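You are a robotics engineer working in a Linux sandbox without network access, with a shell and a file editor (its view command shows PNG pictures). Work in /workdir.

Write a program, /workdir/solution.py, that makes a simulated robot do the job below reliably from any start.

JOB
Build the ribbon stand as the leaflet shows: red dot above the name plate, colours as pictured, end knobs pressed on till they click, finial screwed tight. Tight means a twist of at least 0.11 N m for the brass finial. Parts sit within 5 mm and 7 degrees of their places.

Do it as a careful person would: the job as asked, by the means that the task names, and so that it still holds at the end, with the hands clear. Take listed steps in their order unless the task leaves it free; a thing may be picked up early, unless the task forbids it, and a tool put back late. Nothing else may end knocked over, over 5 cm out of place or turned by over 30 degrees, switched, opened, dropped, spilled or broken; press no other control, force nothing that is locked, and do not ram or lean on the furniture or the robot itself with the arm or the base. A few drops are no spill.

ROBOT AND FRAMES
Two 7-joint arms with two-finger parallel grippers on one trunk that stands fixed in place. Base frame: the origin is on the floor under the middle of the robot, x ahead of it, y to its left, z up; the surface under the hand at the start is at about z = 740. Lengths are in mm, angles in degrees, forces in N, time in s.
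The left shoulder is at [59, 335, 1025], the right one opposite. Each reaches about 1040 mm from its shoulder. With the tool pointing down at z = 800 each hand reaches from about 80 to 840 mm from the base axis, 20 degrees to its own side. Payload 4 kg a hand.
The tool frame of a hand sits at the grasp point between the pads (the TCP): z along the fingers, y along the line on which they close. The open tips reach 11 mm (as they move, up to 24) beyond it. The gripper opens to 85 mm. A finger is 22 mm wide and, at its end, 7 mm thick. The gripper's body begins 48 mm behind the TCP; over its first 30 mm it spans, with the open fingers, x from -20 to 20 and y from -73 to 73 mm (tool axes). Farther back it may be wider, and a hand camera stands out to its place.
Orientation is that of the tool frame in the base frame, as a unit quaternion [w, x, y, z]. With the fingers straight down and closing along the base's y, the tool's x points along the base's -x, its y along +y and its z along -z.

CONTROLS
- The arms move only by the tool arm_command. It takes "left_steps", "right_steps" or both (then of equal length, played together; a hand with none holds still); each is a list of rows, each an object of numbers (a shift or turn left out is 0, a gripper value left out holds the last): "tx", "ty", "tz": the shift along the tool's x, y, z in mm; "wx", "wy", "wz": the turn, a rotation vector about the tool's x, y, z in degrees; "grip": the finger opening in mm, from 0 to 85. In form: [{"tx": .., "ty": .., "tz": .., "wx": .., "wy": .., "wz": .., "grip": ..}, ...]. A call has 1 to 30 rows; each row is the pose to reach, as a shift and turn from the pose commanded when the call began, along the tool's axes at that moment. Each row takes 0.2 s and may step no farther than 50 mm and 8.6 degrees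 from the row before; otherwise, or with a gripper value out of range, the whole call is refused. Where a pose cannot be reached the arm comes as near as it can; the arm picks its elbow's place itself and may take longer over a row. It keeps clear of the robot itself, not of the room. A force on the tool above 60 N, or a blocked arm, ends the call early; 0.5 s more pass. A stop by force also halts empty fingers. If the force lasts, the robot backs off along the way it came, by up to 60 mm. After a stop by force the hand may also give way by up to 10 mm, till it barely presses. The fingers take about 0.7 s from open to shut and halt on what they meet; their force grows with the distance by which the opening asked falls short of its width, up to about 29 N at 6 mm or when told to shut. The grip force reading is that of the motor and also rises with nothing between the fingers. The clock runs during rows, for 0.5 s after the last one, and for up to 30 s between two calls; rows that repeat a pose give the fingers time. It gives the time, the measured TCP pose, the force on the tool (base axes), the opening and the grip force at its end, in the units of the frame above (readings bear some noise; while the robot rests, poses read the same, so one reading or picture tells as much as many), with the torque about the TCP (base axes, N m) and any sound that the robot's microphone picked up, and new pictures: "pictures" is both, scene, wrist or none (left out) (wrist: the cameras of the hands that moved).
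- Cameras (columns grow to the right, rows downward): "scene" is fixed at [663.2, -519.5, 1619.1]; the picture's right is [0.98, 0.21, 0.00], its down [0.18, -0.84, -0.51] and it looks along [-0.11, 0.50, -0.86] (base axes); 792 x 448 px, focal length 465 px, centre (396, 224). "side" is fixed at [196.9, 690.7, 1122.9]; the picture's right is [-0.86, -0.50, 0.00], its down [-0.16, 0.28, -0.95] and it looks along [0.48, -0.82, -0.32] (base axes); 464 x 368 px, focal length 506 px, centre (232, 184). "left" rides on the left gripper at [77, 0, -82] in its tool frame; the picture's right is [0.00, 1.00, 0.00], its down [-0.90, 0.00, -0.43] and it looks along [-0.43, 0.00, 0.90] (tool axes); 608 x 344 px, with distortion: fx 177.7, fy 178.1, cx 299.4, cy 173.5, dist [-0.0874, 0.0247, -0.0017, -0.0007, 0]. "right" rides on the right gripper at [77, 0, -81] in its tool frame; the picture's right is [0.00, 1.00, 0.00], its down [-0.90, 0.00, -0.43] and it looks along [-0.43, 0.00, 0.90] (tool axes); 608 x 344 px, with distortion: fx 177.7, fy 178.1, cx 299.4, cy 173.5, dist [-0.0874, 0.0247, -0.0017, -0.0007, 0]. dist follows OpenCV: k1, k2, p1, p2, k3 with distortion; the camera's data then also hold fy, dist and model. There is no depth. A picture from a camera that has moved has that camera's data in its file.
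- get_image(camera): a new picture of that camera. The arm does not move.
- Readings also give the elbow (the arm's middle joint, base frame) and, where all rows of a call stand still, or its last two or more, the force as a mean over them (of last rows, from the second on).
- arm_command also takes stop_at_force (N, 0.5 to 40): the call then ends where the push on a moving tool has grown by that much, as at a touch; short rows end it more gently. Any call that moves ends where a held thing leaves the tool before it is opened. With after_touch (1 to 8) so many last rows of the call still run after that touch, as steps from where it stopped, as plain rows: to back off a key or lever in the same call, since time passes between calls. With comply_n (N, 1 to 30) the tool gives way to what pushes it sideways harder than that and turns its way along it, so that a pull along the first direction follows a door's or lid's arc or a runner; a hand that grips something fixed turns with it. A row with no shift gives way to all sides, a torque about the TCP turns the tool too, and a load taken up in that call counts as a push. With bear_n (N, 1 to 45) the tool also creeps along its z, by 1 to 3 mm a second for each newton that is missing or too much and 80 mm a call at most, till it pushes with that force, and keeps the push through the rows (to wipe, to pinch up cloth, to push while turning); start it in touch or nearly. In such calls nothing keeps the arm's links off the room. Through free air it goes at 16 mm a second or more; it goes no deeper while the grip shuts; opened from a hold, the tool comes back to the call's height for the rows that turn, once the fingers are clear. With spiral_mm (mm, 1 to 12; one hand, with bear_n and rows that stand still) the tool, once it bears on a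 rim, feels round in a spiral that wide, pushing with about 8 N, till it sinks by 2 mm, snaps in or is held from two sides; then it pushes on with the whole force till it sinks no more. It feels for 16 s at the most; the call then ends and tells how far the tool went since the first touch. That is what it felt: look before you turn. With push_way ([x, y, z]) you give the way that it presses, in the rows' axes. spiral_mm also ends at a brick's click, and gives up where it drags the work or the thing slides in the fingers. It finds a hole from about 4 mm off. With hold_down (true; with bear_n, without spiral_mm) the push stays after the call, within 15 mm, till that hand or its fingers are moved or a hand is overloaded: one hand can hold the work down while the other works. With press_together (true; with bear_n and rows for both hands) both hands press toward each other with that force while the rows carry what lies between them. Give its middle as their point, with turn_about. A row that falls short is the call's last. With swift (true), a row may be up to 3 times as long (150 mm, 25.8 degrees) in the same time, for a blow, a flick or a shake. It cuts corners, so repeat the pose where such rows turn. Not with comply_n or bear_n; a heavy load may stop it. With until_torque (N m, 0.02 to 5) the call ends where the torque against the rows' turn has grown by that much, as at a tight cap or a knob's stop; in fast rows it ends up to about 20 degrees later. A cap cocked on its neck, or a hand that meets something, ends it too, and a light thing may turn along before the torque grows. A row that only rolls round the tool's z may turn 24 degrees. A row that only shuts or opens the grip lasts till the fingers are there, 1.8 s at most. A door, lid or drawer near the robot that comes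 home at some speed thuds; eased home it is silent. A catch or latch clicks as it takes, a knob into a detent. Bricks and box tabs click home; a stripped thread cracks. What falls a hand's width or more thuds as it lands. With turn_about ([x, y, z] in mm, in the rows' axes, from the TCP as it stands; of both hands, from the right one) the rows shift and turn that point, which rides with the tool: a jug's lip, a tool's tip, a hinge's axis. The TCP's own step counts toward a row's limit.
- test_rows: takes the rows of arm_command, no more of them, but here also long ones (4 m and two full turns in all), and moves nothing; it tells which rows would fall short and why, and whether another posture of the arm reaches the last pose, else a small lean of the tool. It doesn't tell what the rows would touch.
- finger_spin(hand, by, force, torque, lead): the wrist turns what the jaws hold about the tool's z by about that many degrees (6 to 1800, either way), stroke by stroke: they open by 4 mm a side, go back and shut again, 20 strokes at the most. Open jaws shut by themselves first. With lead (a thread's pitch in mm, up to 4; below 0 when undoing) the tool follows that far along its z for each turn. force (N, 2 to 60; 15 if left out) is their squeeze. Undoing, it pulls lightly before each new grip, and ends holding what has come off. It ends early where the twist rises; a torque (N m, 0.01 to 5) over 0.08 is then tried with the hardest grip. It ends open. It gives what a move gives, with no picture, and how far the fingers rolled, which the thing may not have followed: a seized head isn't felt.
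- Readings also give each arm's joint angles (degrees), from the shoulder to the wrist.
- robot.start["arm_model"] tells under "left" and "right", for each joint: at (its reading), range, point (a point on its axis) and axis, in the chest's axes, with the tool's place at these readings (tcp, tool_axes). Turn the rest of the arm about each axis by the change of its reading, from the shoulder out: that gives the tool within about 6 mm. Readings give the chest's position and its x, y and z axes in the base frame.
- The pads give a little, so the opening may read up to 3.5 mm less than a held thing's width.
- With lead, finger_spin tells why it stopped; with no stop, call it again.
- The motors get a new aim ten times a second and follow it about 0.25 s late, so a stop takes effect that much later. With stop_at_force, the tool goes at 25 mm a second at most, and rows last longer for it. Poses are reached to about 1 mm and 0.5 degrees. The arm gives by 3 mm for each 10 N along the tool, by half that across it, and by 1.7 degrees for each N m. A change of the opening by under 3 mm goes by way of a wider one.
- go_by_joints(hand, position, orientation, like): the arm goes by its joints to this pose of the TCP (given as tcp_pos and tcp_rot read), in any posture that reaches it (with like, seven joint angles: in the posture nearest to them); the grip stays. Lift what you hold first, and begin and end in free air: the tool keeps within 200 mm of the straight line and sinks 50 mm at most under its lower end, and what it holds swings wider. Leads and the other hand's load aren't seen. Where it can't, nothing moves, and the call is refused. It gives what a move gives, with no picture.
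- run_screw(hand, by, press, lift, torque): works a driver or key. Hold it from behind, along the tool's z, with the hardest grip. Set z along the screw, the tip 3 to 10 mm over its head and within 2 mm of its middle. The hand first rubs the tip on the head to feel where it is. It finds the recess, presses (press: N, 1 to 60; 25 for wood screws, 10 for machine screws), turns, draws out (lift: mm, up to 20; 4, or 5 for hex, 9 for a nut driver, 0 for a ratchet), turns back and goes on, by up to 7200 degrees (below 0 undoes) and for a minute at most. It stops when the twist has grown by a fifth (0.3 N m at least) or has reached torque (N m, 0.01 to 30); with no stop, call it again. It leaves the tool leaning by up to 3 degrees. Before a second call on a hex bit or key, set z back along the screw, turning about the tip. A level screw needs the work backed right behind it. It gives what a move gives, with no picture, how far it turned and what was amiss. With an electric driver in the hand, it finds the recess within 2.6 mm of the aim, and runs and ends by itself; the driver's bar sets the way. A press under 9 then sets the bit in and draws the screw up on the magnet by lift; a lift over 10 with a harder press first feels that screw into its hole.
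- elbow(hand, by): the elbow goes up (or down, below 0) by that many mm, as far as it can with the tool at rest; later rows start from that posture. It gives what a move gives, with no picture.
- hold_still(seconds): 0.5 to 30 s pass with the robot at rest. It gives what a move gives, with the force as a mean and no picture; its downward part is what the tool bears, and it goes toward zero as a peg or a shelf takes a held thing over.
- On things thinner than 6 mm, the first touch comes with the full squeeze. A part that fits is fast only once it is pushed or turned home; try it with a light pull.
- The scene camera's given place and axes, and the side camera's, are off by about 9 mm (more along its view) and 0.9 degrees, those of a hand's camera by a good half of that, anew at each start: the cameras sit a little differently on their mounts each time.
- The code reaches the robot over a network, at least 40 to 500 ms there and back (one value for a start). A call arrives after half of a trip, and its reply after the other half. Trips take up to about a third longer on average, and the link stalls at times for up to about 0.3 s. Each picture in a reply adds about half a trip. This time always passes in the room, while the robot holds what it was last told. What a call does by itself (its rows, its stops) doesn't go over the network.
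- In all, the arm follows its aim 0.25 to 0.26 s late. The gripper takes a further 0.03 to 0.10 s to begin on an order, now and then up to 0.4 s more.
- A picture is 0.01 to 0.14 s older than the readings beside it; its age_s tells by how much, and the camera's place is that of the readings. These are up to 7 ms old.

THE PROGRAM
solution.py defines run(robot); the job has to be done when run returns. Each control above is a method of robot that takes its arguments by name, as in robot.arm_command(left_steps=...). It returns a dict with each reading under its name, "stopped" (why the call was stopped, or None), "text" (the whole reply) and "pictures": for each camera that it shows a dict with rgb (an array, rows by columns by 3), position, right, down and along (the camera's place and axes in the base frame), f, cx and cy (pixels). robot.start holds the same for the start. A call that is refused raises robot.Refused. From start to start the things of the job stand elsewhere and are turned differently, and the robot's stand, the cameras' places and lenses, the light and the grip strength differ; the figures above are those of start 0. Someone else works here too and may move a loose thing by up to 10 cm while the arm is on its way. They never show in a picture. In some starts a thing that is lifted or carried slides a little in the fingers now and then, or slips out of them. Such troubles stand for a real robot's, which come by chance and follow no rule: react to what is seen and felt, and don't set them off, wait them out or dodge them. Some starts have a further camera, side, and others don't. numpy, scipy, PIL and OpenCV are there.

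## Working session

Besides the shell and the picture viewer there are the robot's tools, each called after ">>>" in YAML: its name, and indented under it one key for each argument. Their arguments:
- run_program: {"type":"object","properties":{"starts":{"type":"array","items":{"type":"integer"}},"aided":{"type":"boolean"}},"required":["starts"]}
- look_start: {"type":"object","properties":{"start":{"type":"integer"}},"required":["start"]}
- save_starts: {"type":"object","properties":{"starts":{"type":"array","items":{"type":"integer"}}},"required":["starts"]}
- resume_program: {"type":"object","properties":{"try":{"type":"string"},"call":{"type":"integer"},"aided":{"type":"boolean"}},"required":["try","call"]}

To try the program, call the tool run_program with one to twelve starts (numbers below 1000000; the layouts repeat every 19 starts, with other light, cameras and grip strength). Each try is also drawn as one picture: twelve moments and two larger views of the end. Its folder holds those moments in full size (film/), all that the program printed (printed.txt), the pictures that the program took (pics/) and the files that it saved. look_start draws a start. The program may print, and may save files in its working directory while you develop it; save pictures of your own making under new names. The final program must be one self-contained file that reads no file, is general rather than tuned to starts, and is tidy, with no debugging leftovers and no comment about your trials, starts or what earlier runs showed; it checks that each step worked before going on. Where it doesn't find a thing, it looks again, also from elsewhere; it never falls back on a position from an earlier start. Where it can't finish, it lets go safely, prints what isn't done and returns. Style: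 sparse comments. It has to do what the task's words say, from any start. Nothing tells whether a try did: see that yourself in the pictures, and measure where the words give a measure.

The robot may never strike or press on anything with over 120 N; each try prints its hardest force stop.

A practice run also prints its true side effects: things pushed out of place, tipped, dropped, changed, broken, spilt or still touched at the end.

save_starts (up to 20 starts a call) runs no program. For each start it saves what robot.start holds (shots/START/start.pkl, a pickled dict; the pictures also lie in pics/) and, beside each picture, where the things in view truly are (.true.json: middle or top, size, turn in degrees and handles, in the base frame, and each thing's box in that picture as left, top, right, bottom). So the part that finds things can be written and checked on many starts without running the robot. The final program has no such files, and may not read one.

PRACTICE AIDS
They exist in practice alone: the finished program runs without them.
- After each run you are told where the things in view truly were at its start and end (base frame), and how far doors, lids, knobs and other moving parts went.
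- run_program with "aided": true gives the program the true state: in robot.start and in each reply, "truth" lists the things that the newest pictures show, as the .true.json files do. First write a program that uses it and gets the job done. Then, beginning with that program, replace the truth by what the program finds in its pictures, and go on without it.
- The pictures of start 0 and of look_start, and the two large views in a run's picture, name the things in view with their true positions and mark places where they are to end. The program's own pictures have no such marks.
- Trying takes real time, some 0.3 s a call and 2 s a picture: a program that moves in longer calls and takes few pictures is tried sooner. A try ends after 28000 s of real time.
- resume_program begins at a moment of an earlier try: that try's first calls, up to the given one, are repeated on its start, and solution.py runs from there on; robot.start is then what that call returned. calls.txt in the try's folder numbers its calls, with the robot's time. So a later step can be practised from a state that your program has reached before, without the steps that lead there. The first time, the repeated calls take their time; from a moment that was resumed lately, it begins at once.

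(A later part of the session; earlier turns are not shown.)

```bash
cd /workdir && sed -n 1330,1900p solution.py
```

```text
        def clear(stance):
            pose = hand.pose_of(stance)
            floor = min(TABLE + 160, *(end.p[2] - 10 + max(norm((pose.p - end.p)[:2]) - 100, 0) for end, _ in ends))
            needed = np.min([gaps + 0.08 * norm(pose.p - end.p) for end, gaps in ends], 0)
            return pose.p[2] > floor and hand.strain(pose) < 1.08 \
                and np.all(self.gaps(hand, pose, busy) > np.minimum(needed, room))

        nodes = [hand.stance(end.shifted(up * Z - back * across(end.axis, Z)))
                 for up in (0, 50, 110, 180) for back in (0, 50, 100) for end, _ in ends]
        nodes += [nodes[0] + self.dice.random(6) * (nodes[1] - nodes[0])
                  + self.dice.normal((-30, 0, 130, 0, 0, 0), 80 / STRIDE) for _ in range(100)]
        nodes = np.array(nodes[:2] + list(filter(clear, nodes[2:])))
        lengths = norm((nodes[:, None] - nodes) * STRIDE) + 40

        @functools.lru_cache(None)
        def leg(i, j):
            stances = np.linspace(nodes[i], nodes[j], int(lengths[i, j] / 20))[1:]
            return all(map(clear, [*stances[3::4], *stances])) and list(map(hand.pose_of, stances))

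        for _ in range(600):
            onward, at, path = csgraph.dijkstra(lengths, indices=1, return_predecessors=True)[1], 0, []
            if onward[0] < 0:
                break
            while at != 1 and leg(at, onward[at]):
                path, at = path + leg(at, onward[at]), onward[at]
            if at == 1:
                return path
            lengths[at, onward[at]] = lengths[onward[at], at] = 0
        return None
# ---------------------------------------------------------------- looking about and handling

class Handler:
    SURVEY = ((480, 390, 1060, 90, 12), (500, 180, 1050, 180, 25), (500, 20, 1050, 255, -10),
              (480, 130, 1050, 10, 10), (480, 200, 1050, 90, 50))

    def __init__(self, robot):
        readings = dict(robot.start)
        self.hands = [Hand(robot, readings, name) for name in ("left", "right")]
        self.hands[0].other, self.hands[1].other = self.hands[::-1]
        self.scene = Scene()
        self.planner = Planner(self.scene, self.hands)

    def travel(self, hand, goal):
        if max(hand.pose.apart(goal)) < 4:
            return
        if hand.flipped and not hand.load:
            self.unwind(hand)
        hand.raise_elbow()
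        path = self.planner.route(hand, goal, 30) or self.planner.route(hand, goal, 12)
        if not path:
            raise Trouble(f"the {hand.name} hand has no clear way")
        while path:
            # The elbow wanders on the way, so each leg is short and ends before it could reach a wall.
            room = self.scene.table.room(np.array([hand.elbow(pose.out(WRIST)) for pose in path[:16]]))
            safe = room > ELBOW_SLACK + ELBOW_DRIFT * np.arange(len(room))
            count = max(np.argmin([*safe, False]), 6)
            hand.move(*path[:count], mm=25 if hand.load else 40)
            hand.raise_elbow()
            path = path[count:]

    def unwind(self, hand):
        """Lifts a hand into free air and parks it by its joints in the usual posture; tells whether it could."""
        for _ in range(12):
            higher = hand.aim.shifted(40 * Z)
            if hand.pose.p[2] > PARK[2] - 30:
                with contextlib.suppress(Trouble):
                    hand.go_by_joints(hand.station(*PARK))
                    return True
                break
            if self.planner.gaps(hand, higher, hand.other.balls()).min() < 5 or hand.feel(higher, 8, 5):
                break
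        return False

    def park(self, hand):
        try:
            self.travel(hand, hand.station(*PARK))
        except Trouble:
            if hand.load or not self.unwind(hand):
                raise
        if hand.wound_up:
            self.unwind(hand)

    def approach(self, hand, goal):
        """Brings a hand to its work in the usual posture, with the other hand out of the way."""
        self.park(hand.other)
        self.travel(hand, goal)
        if hand.wound_up:
            self.park(hand)
            self.travel(hand, goal)

    def look(self, hand):
        view = hand.look()
        self.scene.balance(view)
        return view

    def look_from(self, hand, pose):
        self.travel(hand, pose)
        if hand.opening < 80:
            hand.grip(85)
        return self.look(hand)

    def survey(self, stations, shift):
        views = []
        for hand in self.hands:
            self.park(hand.other)
            views += [self.look_from(hand, hand.station(*station).shifted(shift)) for station in stations]
        return views

    def close_views(self, target, sides, up):
        """Looks at a place from these sides, from about so many degrees above it."""
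        hand = self.hands[bool(target[1] < 0)]
        self.park(hand.other)
        views = []
        for side in sides:
            ways = [distance * turn((side + aside) * Z) @ vec(cos(up + higher), 0, sin(up + higher))
                    for higher, distance in ((0, 200), (15, 240), (25, 380)) for aside in (0, 25, -25)]
            pose = self.planner.vantage(hand, target, ways)
            if pose:
                views.append(self.look_from(hand, pose))
        return views

    def begin(self):
        for hand in self.hands:
            hand.shift(max(PARK[2] - hand.pose.p[2], 0) * Z, 40)
        for hand in sorted(self.hands, key=lambda hand: -abs(hand.pose.p[1])):
            hand.go_by_joints(hand.station(*PARK))
        for shift in ((0, 0, 0), (40, 0, 10), (-40, 0, 10)):
            self.scene.things = []
            try:
                return self.scene.take_stock(self.survey(self.SURVEY, shift))
            except Trouble as trouble:
                print(f"Looking again: {trouble}.")
        raise Trouble("the kit was not all found")

    def look_round(self, found):
        """Close views of something that may be there, keeping clear of it."""
        self.scene.things.append(found)
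        try:
            return self.close_views(found.middle, (100, 180, 260), 50)
        finally:
            self.scene.things.remove(found)

    def refind(self, thing, views):
        """Searches the table for a thing that is no longer where it was; tells whether it is found."""
        scene, shape = self.scene, thing.shape
        riders = scene.riders(thing)
        others = scene.besides(*riders)
        for found in scene.hunt(shape, views, others)[:3]:
            if shape.slim:
                close = self.look_round(found)
                found = found if found.host else settle(found, shape.rests, close + views, others)
                if agreement(found, close or views, others) < (0.52 if shape.round else 0.38) or found.cuts(others):
                    continue
            if shape is HOLDER:
                found.pose.R = turn(wrap(heading((thing.pose.R.T @ found.pose.R)[:, 0]), 90) * Z) @ thing.pose.R
            thing.host, moved = found.host, found.pose @ thing.pose.inverse()
            for rider in riders:
                rider.pose = moved @ rider.pose
            return True
        return False

    def review(self, suspect):
        """Looks the table over and brings the scene up to date."""
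        scene, views = self.scene, []
        shift = self.planner.dice.uniform((-40, -30, 20), (40, 30, 30))
        for stations in (self.SURVEY[1::3], self.SURVEY[:1] + self.SURVEY[2:4]):
            views += self.survey(stations, shift)
            strays = [thing for thing in scene.loose() if not scene.confirm(thing, resting(thing), views, (3, 2, 1.5))
                      or (thing is suspect and thing.shape.slim)]
            for thing in strays:
                if thing.shape.round and (thing is suspect or scene.gone(thing, views)):
                    scene.lose(thing)
            strays = [thing for thing in strays if not thing.shape.round and not self.refind(thing, views)]
            mixed_up = sum(thing.shape is SPOOL for thing in scene.missing) > 1
            for thing in list(scene.missing):
                if self.refind(thing, views):
                    scene.missing.remove(thing)
                    scene.things.append(thing)
            if mixed_up:
                scene.name_colours(views)
            if not strays and not scene.missing:
                return

    def check_hold(self, hand, views):
        """Sees how the part sits in the fingers, where it may have slid; tells whether it is seen."""
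        x, y, z = hand.pose.R.T
        part, others = hand.load, self.scene.besides(hand.load)
        fit([([part], freedoms((x, z), (y,), 0.3, 0.4))], views, others, (2, 1.5))

        def doubt(trial):
            slid = norm(trial.middle - part.middle)
            return (1.8 if part.shape.bulk < 30 else 0.4) * slid - merit(trial, views, others)

        for turns in ([0], [-14, 14]):
            trials = [part.at(part.pose.turned(turn(by * y), hand.pose.p).shifted(aside * x + out * z))
                      for aside, out, by in grid(range(-12, 13, 6), range(-12, 13, 6), turns)]
            for count, reaches in ((6, (7, 4, 2)), (1, (4, 3, 2, 1.5))):
                for trial in trials:
                    fit([([trial], freedoms((x, z), (y,), 3, 4))], views, others, reaches)
                trials = sorted(trials, key=doubt)[:count]
            if doubt(trials[0]) < doubt(part) - 4:
                part.pose = trials[0].pose
            if agreement(part, views, others) > 0.33:
                hand.slid += (hand.pose @ hand.hold).into(part.pose.p)[2]
                hand.hold = hand.pose.inverse() @ part.pose
                return True
        part.pose = hand.pose @ hand.hold
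        return False

    def grasp(self, hand, part, grip, tool, way):
        """Goes in against the way and shuts the fingers on the part, gently if it is a light one."""
        hand.move(tool.shifted(45 * way), mm=15)
        if not hand.feel(tool, 6 if way[2] > 0.5 else 4, 4.5):
            hand.grip(grip.width - 4 if part.shape.round else 0)
            if -2.6 < hand.opening - grip.width < 3:
                hand.load, hand.width, hand.slid, part.host = part, hand.opening, 0.0, None
                hand.hold = squared(hand.pose.inverse() @ part.pose, part.shape)
                return
            hand.grip(grip.opening)
        hand.move(tool.shifted(HOVER * way), mm=15)
        raise Lost(part, "was not between the fingers")

    def pick_up(self, move):
        hand, part, scene = move.hand, move.part, self.scene
        hand.grip(move.grip.opening)
        self.approach(hand, move.pick.shifted(HOVER * move.out))
        part.pose, body = move.start, part.host or part
        for _ in range(4):
            before, views = part.middle, [self.look(hand)]
            if not scene.confirm(body, resting(body), views):
                raise Lost(body, "is not where it was")
            if norm(part.middle - before) < 2.5:
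                break
        for other in scene.loose():
            if norm(other.middle - part.middle) < 200 and scene.gone(other, views):
                raise Lost(other, "is not where it was")
        self.grasp(hand, part, move.grip, part.pose @ move.start.inverse() @ move.pick, move.out)
        tool = hand.aim
        if hand.follow(paced([tool, tool.shifted(HOVER * move.out)], 8, 7)):
            hand.feel(tool, 10, 4.5)
            hand.let_go(move.grip.opening)
            hand.shift(HOVER * move.out)
            raise Lost(part, "could not be lifted")

    def set_down(self, hand, goal, like):
        """Puts the held part down; tells whether the place was free."""
        part = hand.load
        self.travel(hand, hand.tool_for(goal, like).shifted(HOVER * Z))
        self.check_hold(hand, [self.look(hand)])
        tool = hand.tool_for(goal, like)
        hand.move(tool.shifted(45 * Z), mm=10)
        if not hand.feel(tool.shifted(6 * Z), 8, 4.5):
            hand.feel(tool.shifted(-10 * Z), 4, 1.2)
        if part.pose.p[2] - goal.p[2] > 9:
            hand.shift(50 * Z)
            return False
        hand.let_go(hand.width + 24)
        part.pose = goal
        hand.shift(HOVER * Z)
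        if not self.scene.confirm(part, resting(part), [self.look(hand)]):
            raise Lost(part, "did not stay where it was put")
        return True

    def shift_part(self, move):
        self.pick_up(move)
        if not self.set_down(move.hand, move.goal, move.put):
            raise Trouble(f"something is in the way of the {move.part}")

    def put_aside(self, hand):
        """Sets the held part down in a free place or, failing that, on what is below it."""
        part = hand.load
        self.park(hand.other)
        goals, tried = self.planner.stopovers(part, (part.middle + (450, 150 * hand.side, 0)) / 2), []
        for goal in sorted(goals, key=lambda goal: not self.planner.handy(part, goal)):
            if len(tried) < 3 and all(norm(goal.p - place) > 50 for place in tried):
                tool = self.planner.put_tool(hand, goal)
                if tool and self.set_down(hand, goal, tool):
                    return
                tried += [goal.p] * bool(tool)
        hand.feel(hand.aim.shifted((TABLE - hand.aim.p[2]) * Z), 4, 4.5)
        hand.let_go(hand.width + 24)
        hand.shift(HOVER * Z)
        raise Lost(part, "had to be put down where it was")


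# ---------------------------------------------------------------- the job

class Slot:
    """A part's seat on its host; the part slides in by lead, and stays by itself within safe of the seat."""

    def __init__(self, name, shape, host, seat, lead=0.0, safe=0.0, colour=None):
        self.name, self.shape, self.host, self.seat = name, shape, host, seat
        self.lead, self.safe, self.colour = lead, safe, colour
        self.part, self.fast, self.done = None, False, False

    @property
    def pose(self):
        """The seat on the host as that was last seen."""
        return self.host.part.pose @ self.seat

    @property
    def place(self):
        """The seat as the leaflet has it."""
        return self.host.place @ self.seat if self.host else self.part.pose

    @property
    def thread(self):
        return THREAD if self.shape is FINIAL and not self.fast else 0.0

    @property
    def at_rest(self):
        if self.shape is ARM:
            return self.pose @ Pose().turned(turn(PLAY * self.seat.axis[0] * Y), TENON / 2 * Z)
        return self.pose @ Pose(self.thread * Z)

    @property
    def rock(self):
        """How far the post, loose in its socket, gives way to a push here."""
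        return sin(PLAY) * (self.place.p[2] - TABLE - PLATE) * norm(self.place.axis[:2])

    def in_line(self, out):
        """The part's pose on its way in, so far out from the seat; it allows for half of the post's rocking."""
        place = self.place
        R = turn(PLAY / 2 * cross(place.axis, Z)) @ place.R
        mouth = self.pose.out(self.lead * Z) + {ARM: 0.6, KNOB: 1.0}.get(self.shape, 0) * Z
        return Pose(mouth + (out - self.lead) * R[:, 2], R)

    def out(self, part):
        return (part.pose.p - self.place.p) @ self.place.axis


class Builder(Handler):
    def __init__(self, robot):
        super().__init__(robot)
        self.foot = Slot("foot", FOOT, None, None)
        self.post = Slot("post", POST, self.foot, Pose(PLATE * Z), SOCKET - PLATE, 15)
        self.finial = Slot("finial", FINIAL, self.post, Pose(POST_TOP * Z), POST.length - POST_TOP, 8)
        arms, spools, knobs = [], [], []
        for colour, side, height in PEGS:
            hole = Pose((side * (20 - TENON), 0, height), turn(side * 90 * Y))
            arms.append(Slot(f"arm for the {colour} spool", ARM, self.post, hole, TENON, 20))
            spools.append(Slot(f"{colour} spool", SPOOL, arms[-1], Pose(35 * Z), ARM.length - 35, 15, colour))
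            knobs.append(Slot(f"knob for the {colour} spool", KNOB, arms[-1], Pose(72 * Z), ARM.length - 72, 5))
        self.slots = [self.foot, self.post, self.finial, *arms[::-1], *spools, *knobs]
        self.inspected = False

    # ---- watching the stand

    def front(self):
        """The level direction from the stand's broad side toward the robot."""
        side = self.foot.part.pose.R[:, 1]
        return -np.sign(side[0]) * side

    def watch(self, hand, slot, tool):
        """Brings the free hand's camera to where it sees the slot from the side; gives the hands that see it."""
        ways = [distance * (cos(up) * turn(hand.side * aside * Z) @ self.front() + sin(up) * Z)
                for up, aside, distance in ((25, 0, 210), (25, 18, 210), (38, 0, 220), (38, 18, 220), (38, 10, 270),
                                            (50, 15, 250), (38, 35, 250), (55, 35, 290))]
        pose = self.planner.vantage(hand.other, slot.in_line(slot.lead + 10).p, ways,
                                    np.vstack([hand.balls(), hand.balls(tool, 85)]))
        if not pose:
            return [hand]
        if hand.other.opening < 80:
            hand.other.grip(85)
        self.travel(hand.other, pose)
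        return [hand, hand.other]

    def side_views(self, target):
        return self.close_views(target, heading(self.front()) + vec(-18, 18), 25)

    def check_stand(self, views):
        for slot in self.slots[1:]:
            if slot.part:
                slot.part.pose = slot.at_rest
        if not self.scene.confirm(self.foot.part, freedoms((X, Y), (Z,), 2, 0.5), views):
            raise Lost(self.foot.part, "is not where it was")

    def check_seat(self, slot, views, outs=(0,)):
        """Fits a part with its riders within its play, from these places along its way in; tells whether it shows."""
        things = self.scene.riders(slot.part)
        others = self.scene.besides(*things)
        x, y, z = slot.part.pose.R.T
        play = np.hstack([freedoms((x, y), (x, y), 0.5, 1, 25 * z), freedoms((z,), (), 2)])
        rated = []
        for out in outs:
            trials = [thing.at(thing.pose.shifted(out * z)) for thing in things]
            fit([(trials, play)], views, others, (4, 3, 2, 1.5))
            hits, count = np.sum([evidence(trial, views, others + trials) for trial in trials], 0)
            if hits > 0.28 * max(count, 20):
                rated.append((hits / max(count, 20), trials))
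        if rated:
            for thing, trial in zip(things, max(rated, key=lambda rating: rating[0])[1]):
                thing.pose = trial.pose
        return bool(rated)

    def check_host(self, slot, views):
        """Makes sure that what a part goes onto is all there."""
        self.check_stand(views)
        if slot.host.shape is ARM and not self.check_seat(slot.host, views):
            slot.host.done = False
        for other in self.slots[1:self.slots.index(slot)]:
            if other is self.post or (other.shape is SPOOL and other.host is slot.host):
                other.done = not self.scene.gone(other.part, views)
            if not other.done:
                raise Trouble(f"the {other.name} is not seen in its place")

    def vacate(self, slot):
        for other in self.slots:
            if other.host is slot:
                self.vacate(other)
        slot.part, slot.fast, slot.done = None, False, False

    def sits(self, slot, views, slack):
        """Whether a part is seen in its seat, and is fast there if it has to be."""
        part = slot.part
        for again in (False, True):
            views = self.side_views(part.middle) if again else views
            self.check_stand(views)
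            if self.check_seat(slot, views, np.arange(-5 * (slot.shape is SPOOL), slot.safe + 1, 5)):
                return abs(slot.out(part)) < slack and (slot.fast or slot.shape not in (FINIAL, KNOB))
        self.scene.lose(part)
        self.vacate(slot)
        raise Lost(part, "did not stay on")

    def inspect(self):
        """Looks the finished stand over and marks what needs a closer look."""
        views = [view for side in (-50, 50) for view in self.side_views(self.post.pose.out((side, 0, DOT)))]
        for slot in self.slots:
            if slot.shape in (FINIAL, SPOOL, KNOB):
                self.check_stand(views)
                seen = self.check_seat(slot, views, range(-5 * (slot.shape is SPOOL), 6, 5))
                slot.done = seen and abs(slot.out(slot.part)) < 3.5
        self.inspected = True

    # ---- the steps

    def place_foot(self):
        foot = self.scene.one(FOOT)
        for pose in self.planner.site():
            if pose is foot.pose:
                break
            move = self.planner.carry(foot, foot.pose, pose)
            if move:
                self.shift_part(move)
                break
        self.foot.part = foot

    def fetch(self, slot):
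        """Picks up a part for a slot, by way of the table if one hand cannot do it in one go."""
        used = [other.part for other in self.slots]
        hosts = [slot.host.part] if slot.host.shape is ARM else []
        parts = [part for part in self.scene.all(slot.shape) if part not in used and part.colour == slot.colour]
        if not parts:
            raise Trouble("no such part is to be seen")
        shoulder = SHOULDER_JOINT * (1, np.sign(slot.pose.axis[1]), 1)
        parts.sort(key=lambda part: norm(part.middle - shoulder) - norm(part.middle - shoulder * (1, -1, 1)) / 2)
        for _ in range(4):
            moves = (self.planner.carry(part, part.pose, slot.place, slot.place.axis, hosts) for part in parts)
            move = next(filter(None, moves), None)
            if move:
                self.pick_up(move)
                return move
            move = next(filter(None, (self.planner.relay(part, slot.place, hosts) for part in parts)), None)
            if move:
                self.shift_part(move)
                continue
            move = next(filter(None, map(self.planner.extraction, parts + self.scene.neighbours(parts[0]))), None)
            if not move:
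                break
            self.pick_up(move)
            self.put_aside(move.hand)
        raise Lost(parts[0], "cannot be brought by either hand")

    def push_home(self, hand, slot):
        """Slides the held part in, gently, since the stand tips; tells whether it would now stay by itself."""
        way = slot.in_line(0).axis
        end = 0 if slot.shape is SPOOL else slot.thread - slot.rock
        for attempt, force in enumerate((4, 4, 5)):
            if attempt:
                hand.wiggle(-way)
            hand.slide((end - slot.out(hand.load) - (0.5 if slot.shape is SPOOL else 14)) * way, force)
            slot.fast = slot.fast or (slot.shape is KNOB and ("snap" in hand.sounds or "click" in hand.sounds))
            if slot.fast or (slot.shape is not KNOB and slot.out(hand.load) - end < 2.5):
                return True
        return slot.out(hand.load) - end < slot.safe - abs(hand.slid)

    def release(self, move, slot):
        self.inspected = False
        move.hand.let_go(move.grip.opening)
        slot.part, move.part.host, move.part.pose = move.part, slot.host.part, slot.at_rest
        move.hand.shift(HOVER * slot.place.axis, 10)

    def offer(self, hand, slot, like):
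        """Tries to slide the held part in; tells whether it has to be let go there."""
        hand.sounds = ""
        try:
            hand.move(hand.tool_for(slot.in_line(slot.lead + 18), like), mm=8)
            hand.feel(hand.tool_for(slot.in_line(slot.lead + 5), like), 4, 3)
            return self.push_home(hand, slot) \
                or hand.slide((slot.lead + 15 - slot.out(hand.load)) * slot.place.axis, 3)
        except Dropped:
            return True

    def mount(self, slot):
        """Brings a part to its slot and leaves it there; gives views of it."""
        move = self.fetch(slot)
        hand = move.hand
        off_axis = across(move.put.out(CAMERA) - slot.place.p, slot.place.axis)
        peek = -unit(off_axis) * 35 * (norm(off_axis) < 50)
        waiting = hand.tool_for(slot.in_line(slot.lead + 25), move.put).shifted(peek)
        self.travel(hand, waiting)
        eyes = self.watch(hand, slot, move.put)
        hand.grip(0)
        for _ in range(3):
            views = [self.look(eye) for eye in eyes]
            hand.check_load()
            self.check_host(slot, views)
            if not self.check_hold(hand, views):
                raise Lost(move.part, "is not seen in the fingers")
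            if self.offer(hand, slot, move.put):
                self.release(move, slot)
                return [self.look(eye) for eye in eyes]
            hand.move(waiting, mm=10)
        raise Lost(move.part, "does not go on")

    def press_again(self, slot):
        part, way = slot.part, slot.place.axis
        move = self.planner.carry(part, part.pose, part.pose, way, [slot.host.part] if slot.host.shape is ARM else [])
        if not move:
            raise Trouble("no hand can get at it")
        hand = move.hand
        self.approach(hand, move.put.shifted(HOVER * way))
        hand.grip(move.grip.opening)
        self.grasp(hand, part, move.grip, move.put, way)
        with contextlib.suppress(Trouble):
            hand.grip(0)
            if slot.shape is ARM:
                hand.move(hand.tool_for(slot.in_line(slot.out(part)), hand.aim))
            self.push_home(hand, slot)
        self.release(move, slot)

    def screw_finial(self):
        finial, grip = self.finial.part, GRIPS[FINIAL][0]
        seat = self.finial.in_line(self.finial.out(finial))
        options = [(cost + np.dot(hand.pose.apart(tool), (1 / 300, 1 / 200)), hand, tool) for hand in self.hands
                   for cost, tool in zip(self.planner.visit_costs(hand, grip, finial, seat, Z), grip.tools(seat))]
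        _, hand, tool = min(options, key=lambda option: option[0])
        self.approach(hand, tool.shifted(HOVER * Z))
        hand.grip(grip.opening)
        stopped = None
        if not hand.feel(tool, 6, 4.5):
            if self.finial.fast:
                self.finial.fast = False
                hand.spin(-180)
            stopped = next(filter(None, (hand.spin(720, torque=0.2) for _ in range(5))), None)
        self.finial.fast = "rose to the torque" in (stopped or "")
        hand.grip(grip.opening)
        hand.shift(HOVER * Z, 10)

    def do(self, slot):
        if slot is self.foot:
            return self.place_foot()
        views = self.side_views(slot.part.middle) if slot.part else self.mount(slot)
        slacks = [4, 3.2, 2.5]
        while not self.sits(slot, views, slacks.pop()):
            if not slacks:
                raise Trouble("it does not go home")
            if slot is self.finial:
                self.screw_finial()
            else:
                self.press_again(slot)
```

>>> run_program:
  starts: [184,185,186,187,188,189,190,191,192,193,194,195]

```text
start 184: the program ran to its end; ended at 1321 s after 523 calls; force stops 0; side effects: none; picture: runs/032_start184/film.png
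truly, at the start (base frame, mm): iron foot middle [562.0, 151.0, 761.0], turned -13.0 degrees; wooden post middle [740.0, 349.0, 848.0], turned -104.0 degrees; spool arm middle [490.0, 346.0, 789.0], turned -85.0 degrees; small red ribbon spool middle [533.0, -385.0, 755.0], turned 12.0 degrees; spool arm middle [497.0, 277.0, 789.0], turned -85.0 degrees; small gold ribbon spool middle [502.0, -201.0, 755.0], turned 128.0 degrees; spool arm middle [560.0, 353.0, 789.0], turned -85.0 degrees; small blue ribbon spool middle [396.0, -153.0, 755.0], turned -76.0 degrees; spool arm middle [566.0, 283.0, 789.0], turned -85.0 degrees; small pink ribbon spool middle [630.0, -55.0, 755.0], turned 31.0 degrees; brass finial middle [584.0, -246.0, 758.0], turned -110.0 degrees; end knob middle [445.0, 208.0, 750.0], turned -82.0 degrees; end knob middle [413.0, 93.0, 750.0], turned -97.0 degrees; end knob middle [418.0, 23.0, 750.0], turned 49.0 degrees; end knob middle [583.0, -149.0, 750.0], turned 64.0 degrees; arm holder middle [528.0, 315.0, 755.0], turned -85.0 degrees
truly, at the end (base frame, mm): iron foot middle [562.0, 70.0, 761.0], turned -90.0 degrees; wooden post middle [563.0, 69.0, 860.0], turned -90.0 degrees; spool arm middle [563.0, 101.0, 897.0], turned -9.0 degrees; small red ribbon spool middle [562.0, 110.0, 818.0], turned -179.0 degrees; spool arm middle [563.0, 38.0, 933.0], turned -9.0 degrees; small gold ribbon spool middle [563.0, 30.0, 854.0], turned 6.0 degrees; spool arm middle [562.0, 101.0, 819.0], turned -2.0 degrees; small blue ribbon spool middle [562.0, 110.0, 896.0], turned 0.0 degrees; spool arm middle [563.0, 38.0, 855.0], turned -180.0 degrees; small pink ribbon spool middle [563.0, 30.0, 932.0], turned 179.0 degrees; brass finial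 middle [563.0, 69.0, 975.0], turned 11.0 degrees; end knob middle [562.0, 142.0, 818.0], turned -177.0 degrees; end knob middle [562.0, 142.0, 896.0], turned -175.0 degrees; end knob middle [563.0, -3.0, 932.0], turned 179.0 degrees; end knob middle [563.0, -3.0, 854.0], turned 176.0 degrees; arm holder middle [529.0, 314.0, 755.0], turned -84.0 degrees
At the blue spool: the blue spool slipped out of the fingers.
The ribbon stand is built.

start 185: the program ran to its end; ended at 1271 s after 521 calls; force stops 0; side effects: none; picture: runs/032_start185/film.png
truly, at the start (base frame, mm): iron foot middle [447.0, 47.0, 761.0], turned 105.0 degrees; wooden post middle [590.0, 286.0, 848.0], turned -84.0 degrees; spool arm middle [325.0, 254.0, 789.0], turned -72.0 degrees; small red ribbon spool middle [302.0, -320.0, 755.0], turned -1.0 degrees; spool arm middle [346.0, 188.0, 789.0], turned -72.0 degrees; small gold ribbon spool middle [539.0, -438.0, 755.0], turned -174.0 degrees; spool arm middle [392.0, 276.0, 789.0], turned -72.0 degrees; small blue ribbon spool middle [428.0, -130.0, 755.0], turned -125.0 degrees; spool arm middle [413.0, 209.0, 789.0], turned -72.0 degrees; small pink ribbon spool middle [460.0, -236.0, 755.0], turned -174.0 degrees; brass finial middle [366.0, -336.0, 758.0], turned 171.0 degrees; end knob middle [256.0, 172.0, 750.0], turned 36.0 degrees; end knob middle [332.0, 124.0, 750.0], turned -20.0 degrees; end knob middle [274.0, 57.0, 750.0], turned -132.0 degrees; end knob middle [341.0, -165.0, 750.0], turned 104.0 degrees; arm holder middle [369.0, 232.0, 755.0], turned -72.0 degrees
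truly, at the end (base frame, mm): iron foot middle [447.0, 47.0, 761.0], turned 105.0 degrees; wooden post middle [447.0, 47.0, 860.0], turned 105.0 degrees; spool arm middle [438.0, 77.0, 933.0], turned -165.0 degrees; small red ribbon spool middle [456.0, 9.0, 818.0], turned -164.0 degrees; spool arm middle [455.0, 17.0, 897.0], turned -164.0 degrees; small gold ribbon spool middle [436.0, 88.0, 854.0], turned 15.0 degrees; spool arm middle [439.0, 77.0, 855.0], turned -164.0 degrees; small blue ribbon spool middle [457.0, 9.0, 896.0], turned 14.0 degrees; spool arm middle [454.0, 17.0, 819.0], turned -166.0 degrees; small pink ribbon spool middle [436.0, 85.0, 932.0], turned 14.0 degrees; brass finial middle [447.0, 47.0, 975.0], turned -69.0 degrees; end knob middle [428.0, 117.0, 854.0], turned 21.0 degrees; end knob middle [428.0, 117.0, 932.0], turned -165.0 degrees; end knob middle [466.0, -23.0, 896.0], turned 15.0 degrees; end knob middle [465.0, -24.0, 818.0], turned -176.0 degrees; arm holder middle [369.0, 232.0, 755.0], turned -73.0 degrees
The ribbon stand is built.

start 186: the program ran to its end; ended at 1228 s after 490 calls; force stops 0; side effects: none; picture: runs/032_start186/film.png
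truly, at the start (base frame, mm): iron foot middle [493.0, -44.0, 761.0], turned -179.0 degrees; wooden post middle [592.0, 238.0, 848.0], turned -82.0 degrees; spool arm middle [378.0, 282.0, 789.0], turned -105.0 degrees; small red ribbon spool middle [353.0, -29.0, 755.0], turned 170.0 degrees; spool arm middle [360.0, 214.0, 789.0], turned -105.0 degrees; small gold ribbon spool middle [594.0, -373.0, 755.0], turned 126.0 degrees; spool arm middle [445.0, 264.0, 789.0], turned -105.0 degrees; small blue ribbon spool middle [455.0, -286.0, 755.0], turned 41.0 degrees; spool arm middle [427.0, 196.0, 789.0], turned -105.0 degrees; small pink ribbon spool middle [615.0, -242.0, 755.0], turned -73.0 degrees; brass finial middle [806.0, -267.0, 758.0], turned 42.0 degrees; end knob middle [527.0, 169.0, 750.0], turned -152.0 degrees; end knob middle [565.0, 74.0, 750.0], turned 43.0 degrees; end knob middle [621.0, 18.0, 750.0], turned 159.0 degrees; end knob middle [609.0, -99.0, 750.0], turned -154.0 degrees; arm holder middle [403.0, 239.0, 755.0], turned -105.0 degrees
truly, at the end (base frame, mm): iron foot middle [493.0, -44.0, 761.0], turned -90.0 degrees; wooden post middle [493.0, -44.0, 860.0], turned -90.0 degrees; spool arm middle [493.0, -13.0, 897.0], turned -10.0 degrees; small red ribbon spool middle [492.0, -4.0, 818.0], turned -1.0 degrees; spool arm middle [493.0, -75.0, 855.0], turned -1.0 degrees; small gold ribbon spool middle [493.0, -83.0, 854.0], turned 2.0 degrees; spool arm middle [492.0, -13.0, 819.0], turned -9.0 degrees; small blue ribbon spool middle [493.0, -4.0, 896.0], turned 174.0 degrees; spool arm middle [493.0, -75.0, 933.0], turned -3.0 degrees; small pink ribbon spool middle [492.0, -84.0, 932.0], turned -177.0 degrees; brass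 finial middle [493.0, -44.0, 975.0], turned 133.0 degrees; end knob middle [492.0, 29.0, 818.0], turned -1.0 degrees; end knob middle [493.0, 29.0, 896.0], turned 178.0 degrees; end knob middle [493.0, -117.0, 932.0], turned 1.0 degrees; end knob middle [493.0, -117.0, 854.0], turned 0.0 degrees; arm holder middle [402.0, 239.0, 755.0], turned -104.0 degrees
The ribbon stand is built.

start 187: the program ran to its end; ended at 1455 s after 597 calls; force stops 0; side effects: none; picture: runs/032_start187/film.png
truly, at the start (base frame, mm): iron foot middle [597.0, -23.0, 761.0], turned 97.0 degrees; wooden post middle [784.0, 252.0, 848.0], turned 77.0 degrees; spool arm middle [523.0, 334.0, 789.0], turned -79.0 degrees; small red ribbon spool middle [466.0, -374.0, 755.0], turned 113.0 degrees; spool arm middle [537.0, 265.0, 789.0], turned -79.0 degrees; small gold ribbon spool middle [623.0, -164.0, 755.0], turned 8.0 degrees; spool arm middle [592.0, 348.0, 789.0], turned -79.0 degrees; small blue ribbon spool middle [607.0, -272.0, 755.0], turned 72.0 degrees; spool arm middle [606.0, 279.0, 789.0], turned -79.0 degrees; small pink ribbon spool middle [482.0, -250.0, 755.0], turned -75.0 degrees; brass finial middle [650.0, -381.0, 758.0], turned -130.0 degrees; end knob middle [463.0, 401.0, 750.0], turned -117.0 degrees; end knob middle [404.0, 28.0, 750.0], turned -83.0 degrees; end knob middle [473.0, -132.0, 750.0], turned 93.0 degrees; end knob middle [707.0, -50.0, 750.0], turned -128.0 degrees; arm holder middle [565.0, 307.0, 755.0], turned -79.0 degrees
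truly, at the end (base frame, mm): iron foot middle [597.0, -23.0, 761.0], turned 97.0 degrees; wooden post middle [598.0, -23.0, 860.0], turned 97.0 degrees; spool arm middle [594.0, 8.0, 933.0], turned -3.0 degrees; small red ribbon spool middle [603.0, -62.0, 818.0], turned 10.0 degrees; spool arm middle [601.0, -54.0, 897.0], turned -176.0 degrees; small gold ribbon spool middle [593.0, 17.0, 854.0], turned 1.0 degrees; spool arm middle [594.0, 8.0, 855.0], turned -3.0 degrees; small blue ribbon spool middle [602.0, -63.0, 896.0], turned 163.0 degrees; spool arm middle [602.0, -54.0, 819.0], turned 5.0 degrees; small pink ribbon spool middle [593.0, 16.0, 932.0], turned -170.0 degrees; brass finial middle [598.0, -23.0, 975.0], turned 163.0 degrees; end knob middle [589.0, 49.0, 854.0], turned 5.0 degrees; end knob middle [607.0, -95.0, 896.0], turned 2.0 degrees; end knob middle [607.0, -95.0, 818.0], turned 177.0 degrees; end knob middle [589.0, 49.0, 932.0], turned 4.0 degrees; arm holder middle [564.0, 309.0, 755.0], turned -79.0 degrees
At the arm for the blue spool: the arm slipped out of the fingers.
At the arm for the blue spool: the arm was not between the fingers.
At the arm for the red spool: the arm slipped out of the fingers.
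At the arm for the red spool: the arm slipped out of the fingers.
The ribbon stand is built.

start 188: the program ran to its end; ended at 1196 s after 473 calls; force stops 0; side effects: none; picture: runs/032_start188/film.png
truly, at the start (base frame, mm): iron foot middle [595.0, 44.0, 761.0], turned 110.0 degrees; wooden post middle [478.0, 347.0, 848.0], turned -55.0 degrees; spool arm middle [413.0, 250.0, 789.0], turned -91.0 degrees; small red ribbon spool middle [372.0, -237.0, 755.0], turned -3.0 degrees; spool arm middle [412.0, 180.0, 789.0], turned -91.0 degrees; small gold ribbon spool middle [506.0, -374.0, 755.0], turned -104.0 degrees; spool arm middle [483.0, 249.0, 789.0], turned -91.0 degrees; small blue ribbon spool middle [699.0, -398.0, 755.0], turned 41.0 degrees; spool arm middle [482.0, 179.0, 789.0], turned -91.0 degrees; small pink ribbon spool middle [647.0, -276.0, 755.0], turned -167.0 degrees; brass finial middle [491.0, -136.0, 758.0], turned -138.0 degrees; end knob middle [603.0, 185.0, 750.0], turned -96.0 degrees; end knob middle [412.0, 70.0, 750.0], turned -164.0 degrees; end knob middle [415.0, -172.0, 750.0], turned -64.0 degrees; end knob middle [668.0, -114.0, 750.0], turned 162.0 degrees; arm holder middle [447.0, 214.0, 755.0], turned -91.0 degrees
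truly, at the end (base frame, mm): iron foot middle [596.0, 45.0, 761.0], turned 90.0 degrees; wooden post middle [596.0, 45.0, 860.0], turned 90.0 degrees; spool arm middle [596.0, 76.0, 933.0], turned -171.0 degrees; small red ribbon spool middle [596.0, 5.0, 818.0], turned -179.0 degrees; spool arm middle [596.0, 14.0, 897.0], turned -180.0 degrees; small gold ribbon spool middle [596.0, 86.0, 854.0], turned -3.0 degrees; spool arm middle [596.0, 76.0, 855.0], turned -10.0 degrees; small blue ribbon spool middle [596.0, 5.0, 896.0], turned 174.0 degrees; spool arm middle [596.0, 14.0, 819.0], turned -10.0 degrees; small pink ribbon spool middle [596.0, 86.0, 932.0], turned 1.0 degrees; brass finial middle [596.0, 45.0, 975.0], turned -124.0 degrees; end knob middle [597.0, 118.0, 932.0], turned -6.0 degrees; end knob middle [596.0, 118.0, 854.0], turned -2.0 degrees; end knob middle [595.0, -28.0, 818.0], turned -170.0 degrees; end knob middle [596.0, -28.0, 896.0], turned 0.0 degrees; arm holder middle [448.0, 214.0, 755.0], turned -89.0 degrees
The ribbon stand is built.

start 189: the program ran to its end; ended at 1239 s after 489 calls; force stops 0; side effects: none; picture: runs/032_start189/film.png
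truly, at the start (base frame, mm): iron foot middle [516.0, -42.0, 761.0], turned 14.0 degrees; wooden post middle [742.0, 270.0, 848.0], turned 80.0 degrees; spool arm middle [488.0, 204.0, 789.0], turned -55.0 degrees; small red ribbon spool middle [812.0, -364.0, 755.0], turned 51.0 degrees; spool arm middle [528.0, 146.0, 789.0], turned -55.0 degrees; small gold ribbon spool middle [444.0, -433.0, 755.0], turned 175.0 degrees; spool arm middle [545.0, 244.0, 789.0], turned -55.0 degrees; small blue ribbon spool middle [695.0, -212.0, 755.0], turned -159.0 degrees; spool arm middle [585.0, 187.0, 789.0], turned -55.0 degrees; small pink ribbon spool middle [629.0, -380.0, 755.0], turned 27.0 degrees; brass finial middle [484.0, -185.0, 758.0], turned -139.0 degrees; end knob middle [689.0, 81.0, 750.0], turned 148.0 degrees; end knob middle [393.0, 43.0, 750.0], turned -71.0 degrees; end knob middle [389.0, -137.0, 750.0], turned -162.0 degrees; end knob middle [665.0, -133.0, 750.0], turned 94.0 degrees; arm holder middle [536.0, 195.0, 755.0], turned -55.0 degrees
truly, at the end (base frame, mm): iron foot middle [516.0, -21.0, 761.0], turned 90.0 degrees; wooden post middle [516.0, -21.0, 860.0], turned 90.0 degrees; spool arm middle [516.0, 10.0, 933.0], turned -180.0 degrees; small red ribbon spool middle [516.0, -61.0, 818.0], turned 99.0 degrees; spool arm middle [516.0, -52.0, 897.0], turned 179.0 degrees; small gold ribbon spool middle [516.0, 18.0, 854.0], turned 1.0 degrees; spool arm middle [516.0, 10.0, 855.0], turned -170.0 degrees; small blue ribbon spool middle [516.0, -61.0, 896.0], turned -1.0 degrees; spool arm middle [516.0, -52.0, 819.0], turned -176.0 degrees; small pink ribbon spool middle [516.0, 19.0, 932.0], turned -180.0 degrees; brass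 finial middle [516.0, -21.0, 975.0], turned -5.0 degrees; end knob middle [516.0, 52.0, 932.0], turned 2.0 degrees; end knob middle [516.0, 52.0, 854.0], turned -177.0 degrees; end knob middle [517.0, -94.0, 818.0], turned 1.0 degrees; end knob middle [516.0, -94.0, 896.0], turned 6.0 degrees
The ribbon stand is built.

start 190: the program ran to its end; ended at 1173 s after 491 calls; force stops 0; side effects: none; picture: runs/032_start190/film.png
truly, at the start (base frame, mm): iron foot middle [617.0, -41.0, 761.0], turned -46.0 degrees; wooden post middle [702.0, 268.0, 848.0], turned -84.0 degrees; spool arm middle [555.0, 180.0, 789.0], turned -84.0 degrees; small red ribbon spool middle [630.0, -207.0, 755.0], turned -127.0 degrees; spool arm middle [563.0, 110.0, 789.0], turned -84.0 degrees; small gold ribbon spool middle [762.0, -311.0, 755.0], turned 128.0 degrees; spool arm middle [625.0, 188.0, 789.0], turned -84.0 degrees; small blue ribbon spool middle [413.0, -325.0, 755.0], turned -138.0 degrees; spool arm middle [633.0, 118.0, 789.0], turned -84.0 degrees; small pink ribbon spool middle [650.0, -323.0, 755.0], turned -168.0 degrees; brass finial middle [570.0, -298.0, 758.0], turned -49.0 degrees; end knob middle [438.0, 162.0, 750.0], turned 93.0 degrees; end knob middle [466.0, -107.0, 750.0], turned -163.0 degrees; end knob middle [462.0, 73.0, 750.0], turned -70.0 degrees; end knob middle [403.0, -120.0, 750.0], turned -132.0 degrees; arm holder middle [594.0, 149.0, 755.0], turned -84.0 degrees
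truly, at the end (base frame, mm): iron foot middle [598.0, -41.0, 761.0], turned -90.0 degrees; wooden post middle [598.0, -42.0, 860.0], turned -90.0 degrees; spool arm middle [598.0, -10.0, 897.0], turned -171.0 degrees; small red ribbon spool middle [598.0, 1.0, 818.0], turned 2.0 degrees; spool arm middle [598.0, -73.0, 933.0], turned -179.0 degrees; small gold ribbon spool middle [598.0, -81.0, 854.0], turned -3.0 degrees; spool arm middle [598.0, -10.0, 819.0], turned -10.0 degrees; small blue ribbon spool middle [598.0, -1.0, 896.0], turned -5.0 degrees; spool arm middle [598.0, -73.0, 855.0], turned -180.0 degrees; small pink ribbon spool middle [598.0, -80.0, 932.0], turned -1.0 degrees; brass finial middle [598.0, -42.0, 975.0], turned 88.0 degrees; end knob middle [597.0, 31.0, 818.0], turned 7.0 degrees; end knob middle [598.0, -114.0, 932.0], turned 0.0 degrees; end knob middle [598.0, 31.0, 896.0], turned -178.0 degrees; end knob middle [598.0, -114.0, 854.0], turned 1.0 degrees
The ribbon stand is built.

start 191: the program ran to its end; ended at 1188 s after 470 calls; force stops 0; side effects: none; picture: runs/032_start191/film.png
truly, at the start (base frame, mm): iron foot middle [519.0, 66.0, 761.0], turned 133.0 degrees; wooden post middle [596.0, 388.0, 848.0], turned 37.0 degrees; spool arm middle [441.0, 328.0, 789.0], turned -92.0 degrees; small red ribbon spool middle [465.0, -102.0, 755.0], turned -83.0 degrees; spool arm middle [438.0, 258.0, 789.0], turned -92.0 degrees; small gold ribbon spool middle [626.0, -360.0, 755.0], turned -28.0 degrees; spool arm middle [511.0, 325.0, 789.0], turned -92.0 degrees; small blue ribbon spool middle [426.0, -283.0, 755.0], turned 123.0 degrees; spool arm middle [508.0, 255.0, 789.0], turned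 -92.0 degrees; small pink ribbon spool middle [343.0, -99.0, 755.0], turned 41.0 degrees; brass finial middle [573.0, -201.0, 758.0], turned 76.0 degrees; end knob middle [393.0, 166.0, 750.0], turned 4.0 degrees; end knob middle [571.0, 257.0, 750.0], turned 49.0 degrees; end knob middle [331.0, 212.0, 750.0], turned 51.0 degrees; end knob middle [610.0, -63.0, 750.0], turned -171.0 degrees; arm holder middle [475.0, 292.0, 755.0], turned -92.0 degrees
truly, at the end (base frame, mm): iron foot middle [519.0, 64.0, 761.0], turned 90.0 degrees; wooden post middle [519.0, 64.0, 860.0], turned 90.0 degrees; spool arm middle [519.0, 95.0, 933.0], turned -10.0 degrees; small red ribbon spool middle [519.0, 24.0, 818.0], turned -6.0 degrees; spool arm middle [519.0, 33.0, 897.0], turned -179.0 degrees; small gold ribbon spool middle [519.0, 103.0, 854.0], turned -178.0 degrees; spool arm middle [519.0, 95.0, 855.0], turned -171.0 degrees; small blue ribbon spool middle [519.0, 23.0, 896.0], turned 3.0 degrees; spool arm middle [519.0, 33.0, 819.0], turned -180.0 degrees; small pink ribbon spool middle [519.0, 103.0, 932.0], turned 174.0 degrees; brass finial middle [519.0, 64.0, 975.0], turned -178.0 degrees; end knob middle [519.0, -9.0, 896.0], turned 176.0 degrees; end knob middle [519.0, 137.0, 932.0], turned 2.0 degrees; end knob middle [520.0, 137.0, 854.0], turned 166.0 degrees; end knob middle [519.0, -9.0, 818.0], turned -1.0 degrees; arm holder middle [473.0, 291.0, 755.0], turned -92.0 degrees
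The ribbon stand is built.

start 192: the program ran to its end; ended at 1208 s after 503 calls; force stops 0; side effects: none; picture: runs/032_start192/film.png
truly, at the start (base frame, mm): iron foot middle [603.0, -36.0, 761.0], turned 91.0 degrees; wooden post middle [575.0, 101.0, 848.0], turned -35.0 degrees; spool arm middle [418.0, 216.0, 789.0], turned -73.0 degrees; small red ribbon spool middle [402.0, -317.0, 755.0], turned -75.0 degrees; spool arm middle [439.0, 149.0, 789.0], turned -73.0 degrees; small gold ribbon spool middle [531.0, -197.0, 755.0], turned 114.0 degrees; spool arm middle [485.0, 237.0, 789.0], turned -73.0 degrees; small blue ribbon spool middle [661.0, -235.0, 755.0], turned -105.0 degrees; spool arm middle [506.0, 170.0, 789.0], turned -73.0 degrees; small pink ribbon spool middle [632.0, -322.0, 755.0], turned 78.0 degrees; brass finial middle [620.0, -161.0, 758.0], turned -152.0 degrees; end knob middle [641.0, 115.0, 750.0], turned -115.0 degrees; end knob middle [439.0, 17.0, 750.0], turned -62.0 degrees; end knob middle [359.0, -52.0, 750.0], turned -121.0 degrees; end knob middle [482.0, -39.0, 750.0], turned 106.0 degrees; arm holder middle [462.0, 193.0, 755.0], turned -73.0 degrees
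truly, at the end (base frame, mm): iron foot middle [603.0, -36.0, 761.0], turned 91.0 degrees; wooden post middle [603.0, -35.0, 860.0], turned 91.0 degrees; spool arm middle [603.0, -4.0, 933.0], turned -9.0 degrees; small red ribbon spool middle [603.0, -75.0, 818.0], turned -98.0 degrees; spool arm middle [603.0, -67.0, 897.0], turned -9.0 degrees; small gold ribbon spool middle [603.0, 4.0, 854.0], turned 177.0 degrees; spool arm middle [603.0, -4.0, 855.0], turned -10.0 degrees; small blue ribbon spool middle [603.0, -75.0, 896.0], turned -13.0 degrees; spool arm middle [603.0, -67.0, 819.0], turned -170.0 degrees; small pink ribbon spool middle [603.0, 4.0, 932.0], turned 179.0 degrees; brass finial middle [603.0, -35.0, 975.0], turned 179.0 degrees; end knob middle [603.0, 37.0, 932.0], turned -2.0 degrees; end knob middle [603.0, 37.0, 854.0], turned -178.0 degrees; end knob middle [603.0, -108.0, 818.0], turned -1.0 degrees; end knob middle [604.0, -108.0, 896.0], turned 3.0 degrees
At the knob for the blue spool: the knob slipped out of the fingers.
The ribbon stand is built.

start 193: the program ran to its end; ended at 2363 s after 914 calls; force stops 0; side effects: none; picture: runs/032_start193/film.png
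truly, at the start (base frame, mm): iron foot middle [525.0, 1.0, 761.0], turned 90.0 degrees; wooden post middle [327.0, 150.0, 848.0], turned 112.0 degrees; spool arm middle [421.0, 228.0, 789.0], turned -82.0 degrees; small red ribbon spool middle [300.0, -245.0, 755.0], turned -86.0 degrees; spool arm middle [430.0, 158.0, 789.0], turned -82.0 degrees; small gold ribbon spool middle [588.0, -513.0, 755.0], turned -171.0 degrees; spool arm middle [490.0, 237.0, 789.0], turned -82.0 degrees; small blue ribbon spool middle [565.0, -270.0, 755.0], turned 87.0 degrees; spool arm middle [499.0, 167.0, 789.0], turned -82.0 degrees; small pink ribbon spool middle [502.0, -431.0, 755.0], turned -156.0 degrees; brass finial middle [421.0, -383.0, 758.0], turned -133.0 degrees; end knob middle [330.0, 83.0, 750.0], turned 42.0 degrees; end knob middle [378.0, 17.0, 750.0], turned -60.0 degrees; end knob middle [371.0, -199.0, 750.0], turned 153.0 degrees; end knob middle [446.0, -210.0, 750.0], turned 130.0 degrees; arm holder middle [460.0, 198.0, 755.0], turned -82.0 degrees
truly, at the end (base frame, mm): iron foot middle [525.0, 1.0, 761.0], turned 89.0 degrees; wooden post middle [525.0, 1.0, 860.0], turned 89.0 degrees; spool arm middle [323.0, 167.0, 758.0], turned -177.0 degrees; small red ribbon spool middle [524.0, -39.0, 818.0], turned -3.0 degrees; spool arm middle [524.0, -30.0, 897.0], turned 179.0 degrees; small gold ribbon spool middle [525.0, 38.0, 854.0], turned -179.0 degrees; spool arm middle [525.0, 33.0, 855.0], turned -3.0 degrees; small blue ribbon spool middle [524.0, -39.0, 896.0], turned 5.0 degrees; spool arm middle [524.0, -30.0, 819.0], turned 178.0 degrees; small pink ribbon spool middle [305.0, 202.0, 768.0], turned -152.0 degrees; brass finial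 middle [525.0, 1.0, 975.0], turned 44.0 degrees; end knob middle [330.0, 83.0, 750.0], turned 42.0 degrees; end knob middle [378.0, 17.0, 750.0], turned -60.0 degrees; end knob middle [371.0, -199.0, 750.0], turned 153.0 degrees; end knob middle [446.0, -210.0, 750.0], turned 130.0 degrees
At the finial: the finial slipped out of the fingers.
At the pink spool: the pink spool did not stay on.
At the pink spool: the arm for the pink spool is not seen in its place.
At the arm for the pink spool: the arm did not stay on.
At the arm for the pink spool: the arm cannot be brought by either hand.
At the arm for the pink spool: the arm cannot be brought by either hand.
At the arm for the pink spool: no such part is to be seen.
At the arm for the pink spool: no such part is to be seen.
At the arm for the pink spool: no such part is to be seen.
At the arm for the pink spool: no such part is to be seen.
Not done: arm for the pink spool, pink spool, knob for the red spool, knob for the gold spool, knob for the blue spool, knob for the pink spool.

start 194: the program ran to its end; ended at 1223 s after 512 calls; force stops 0; side effects: none; picture: runs/032_start194/film.png
truly, at the start (base frame, mm): iron foot middle [580.0, 35.0, 761.0], turned -133.0 degrees; wooden post middle [437.0, 343.0, 848.0], turned -14.0 degrees; spool arm middle [475.0, 245.0, 789.0], turned -95.0 degrees; small red ribbon spool middle [489.0, -400.0, 755.0], turned -107.0 degrees; spool arm middle [469.0, 175.0, 789.0], turned -95.0 degrees; small gold ribbon spool middle [766.0, -283.0, 755.0], turned 85.0 degrees; spool arm middle [545.0, 239.0, 789.0], turned -95.0 degrees; small blue ribbon spool middle [539.0, -257.0, 755.0], turned -155.0 degrees; spool arm middle [539.0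, 170.0, 789.0], turned -95.0 degrees; small pink ribbon spool middle [458.0, -148.0, 755.0], turned 29.0 degrees; brass finial middle [581.0, -122.0, 758.0], turned 126.0 degrees; end knob middle [626.0, 251.0, 750.0], turned -84.0 degrees; end knob middle [376.0, 79.0, 750.0], turned -94.0 degrees; end knob middle [415.0, 2.0, 750.0], turned 154.0 degrees; end knob middle [681.0, -228.0, 750.0], turned 35.0 degrees; arm holder middle [507.0, 207.0, 755.0], turned -95.0 degrees
truly, at the end (base frame, mm): iron foot middle [580.0, 36.0, 761.0], turned -90.0 degrees; wooden post middle [580.0, 36.0, 860.0], turned -90.0 degrees; spool arm middle [580.0, 67.0, 897.0], turned -9.0 degrees; small red ribbon spool middle [580.0, 77.0, 818.0], turned 0.0 degrees; spool arm middle [581.0, 5.0, 933.0], turned -179.0 degrees; small gold ribbon spool middle [581.0, -3.0, 854.0], turned 79.0 degrees; spool arm middle [580.0, 67.0, 819.0], turned -9.0 degrees; small blue ribbon spool middle [580.0, 76.0, 896.0], turned 3.0 degrees; spool arm middle [581.0, 5.0, 855.0], turned -179.0 degrees; small pink ribbon spool middle [580.0, -1.0, 932.0], turned -180.0 degrees; brass finial middle [580.0, 36.0, 975.0], turned -173.0 degrees; end knob middle [580.0, 109.0, 896.0], turned 1.0 degrees; end knob middle [580.0, 109.0, 818.0], turned -176.0 degrees; end knob middle [581.0, -37.0, 854.0], turned 2.0 degrees; end knob middle [581.0, -37.0, 932.0], turned 178.0 degrees
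At the knob for the gold spool: the knob is not where it was.
The ribbon stand is built.

start 195: the program ran to its end; ended at 1238 s after 501 calls; force stops 0; side effects: none; picture: runs/032_start195/film.png
truly, at the start (base frame, mm): iron foot middle [467.0, -5.0, 761.0], turned -3.0 degrees; wooden post middle [624.0, -1.0, 848.0], turned 158.0 degrees; spool arm middle [306.0, 192.0, 789.0], turned -74.0 degrees; small red ribbon spool middle [440.0, -199.0, 755.0], turned -148.0 degrees; spool arm middle [324.0, 125.0, 789.0], turned -74.0 degrees; small gold ribbon spool middle [573.0, -383.0, 755.0], turned 145.0 degrees; spool arm middle [373.0, 211.0, 789.0], turned -74.0 degrees; small blue ribbon spool middle [529.0, -116.0, 755.0], turned -85.0 degrees; spool arm middle [392.0, 144.0, 789.0], turned -74.0 degrees; small pink ribbon spool middle [363.0, -320.0, 755.0], turned -9.0 degrees; brass finial middle [334.0, -81.0, 758.0], turned -121.0 degrees; end knob middle [462.0, 156.0, 750.0], turned 127.0 degrees; end knob middle [334.0, 43.0, 750.0], turned -73.0 degrees; end knob middle [329.0, -12.0, 750.0], turned -90.0 degrees; end knob middle [404.0, -106.0, 750.0], turned -104.0 degrees; ribbon stand leaflet middle [767.0, 49.0, 873.0], turned -89.0 degrees
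truly, at the end (base frame, mm): iron foot middle [487.0, 13.0, 761.0], turned -90.0 degrees; wooden post middle [487.0, 13.0, 860.0], turned -90.0 degrees; spool arm middle [487.0, 44.0, 897.0], turned -179.0 degrees; small red ribbon spool middle [487.0, 53.0, 818.0], turned 2.0 degrees; spool arm middle [487.0, -18.0, 933.0], turned -180.0 degrees; small gold ribbon spool middle [487.0, -26.0, 854.0], turned 1.0 degrees; spool arm middle [487.0, 44.0, 819.0], turned -177.0 degrees; small blue ribbon spool middle [487.0, 53.0, 896.0], turned 3.0 degrees; spool arm middle [487.0, -18.0, 855.0], turned -180.0 degrees; small pink ribbon spool middle [487.0, -27.0, 932.0], turned -179.0 degrees; brass finial middle [487.0, 13.0, 975.0], turned -135.0 degrees; end knob middle [487.0, 86.0, 818.0], turned 0.0 degrees; end knob middle [487.0, 86.0, 896.0], turned 2.0 degrees; end knob middle [487.0, -60.0, 932.0], turned -2.0 degrees; end knob middle [487.0, -60.0, 854.0], turned -3.0 degrees
The ribbon stand is built.
```

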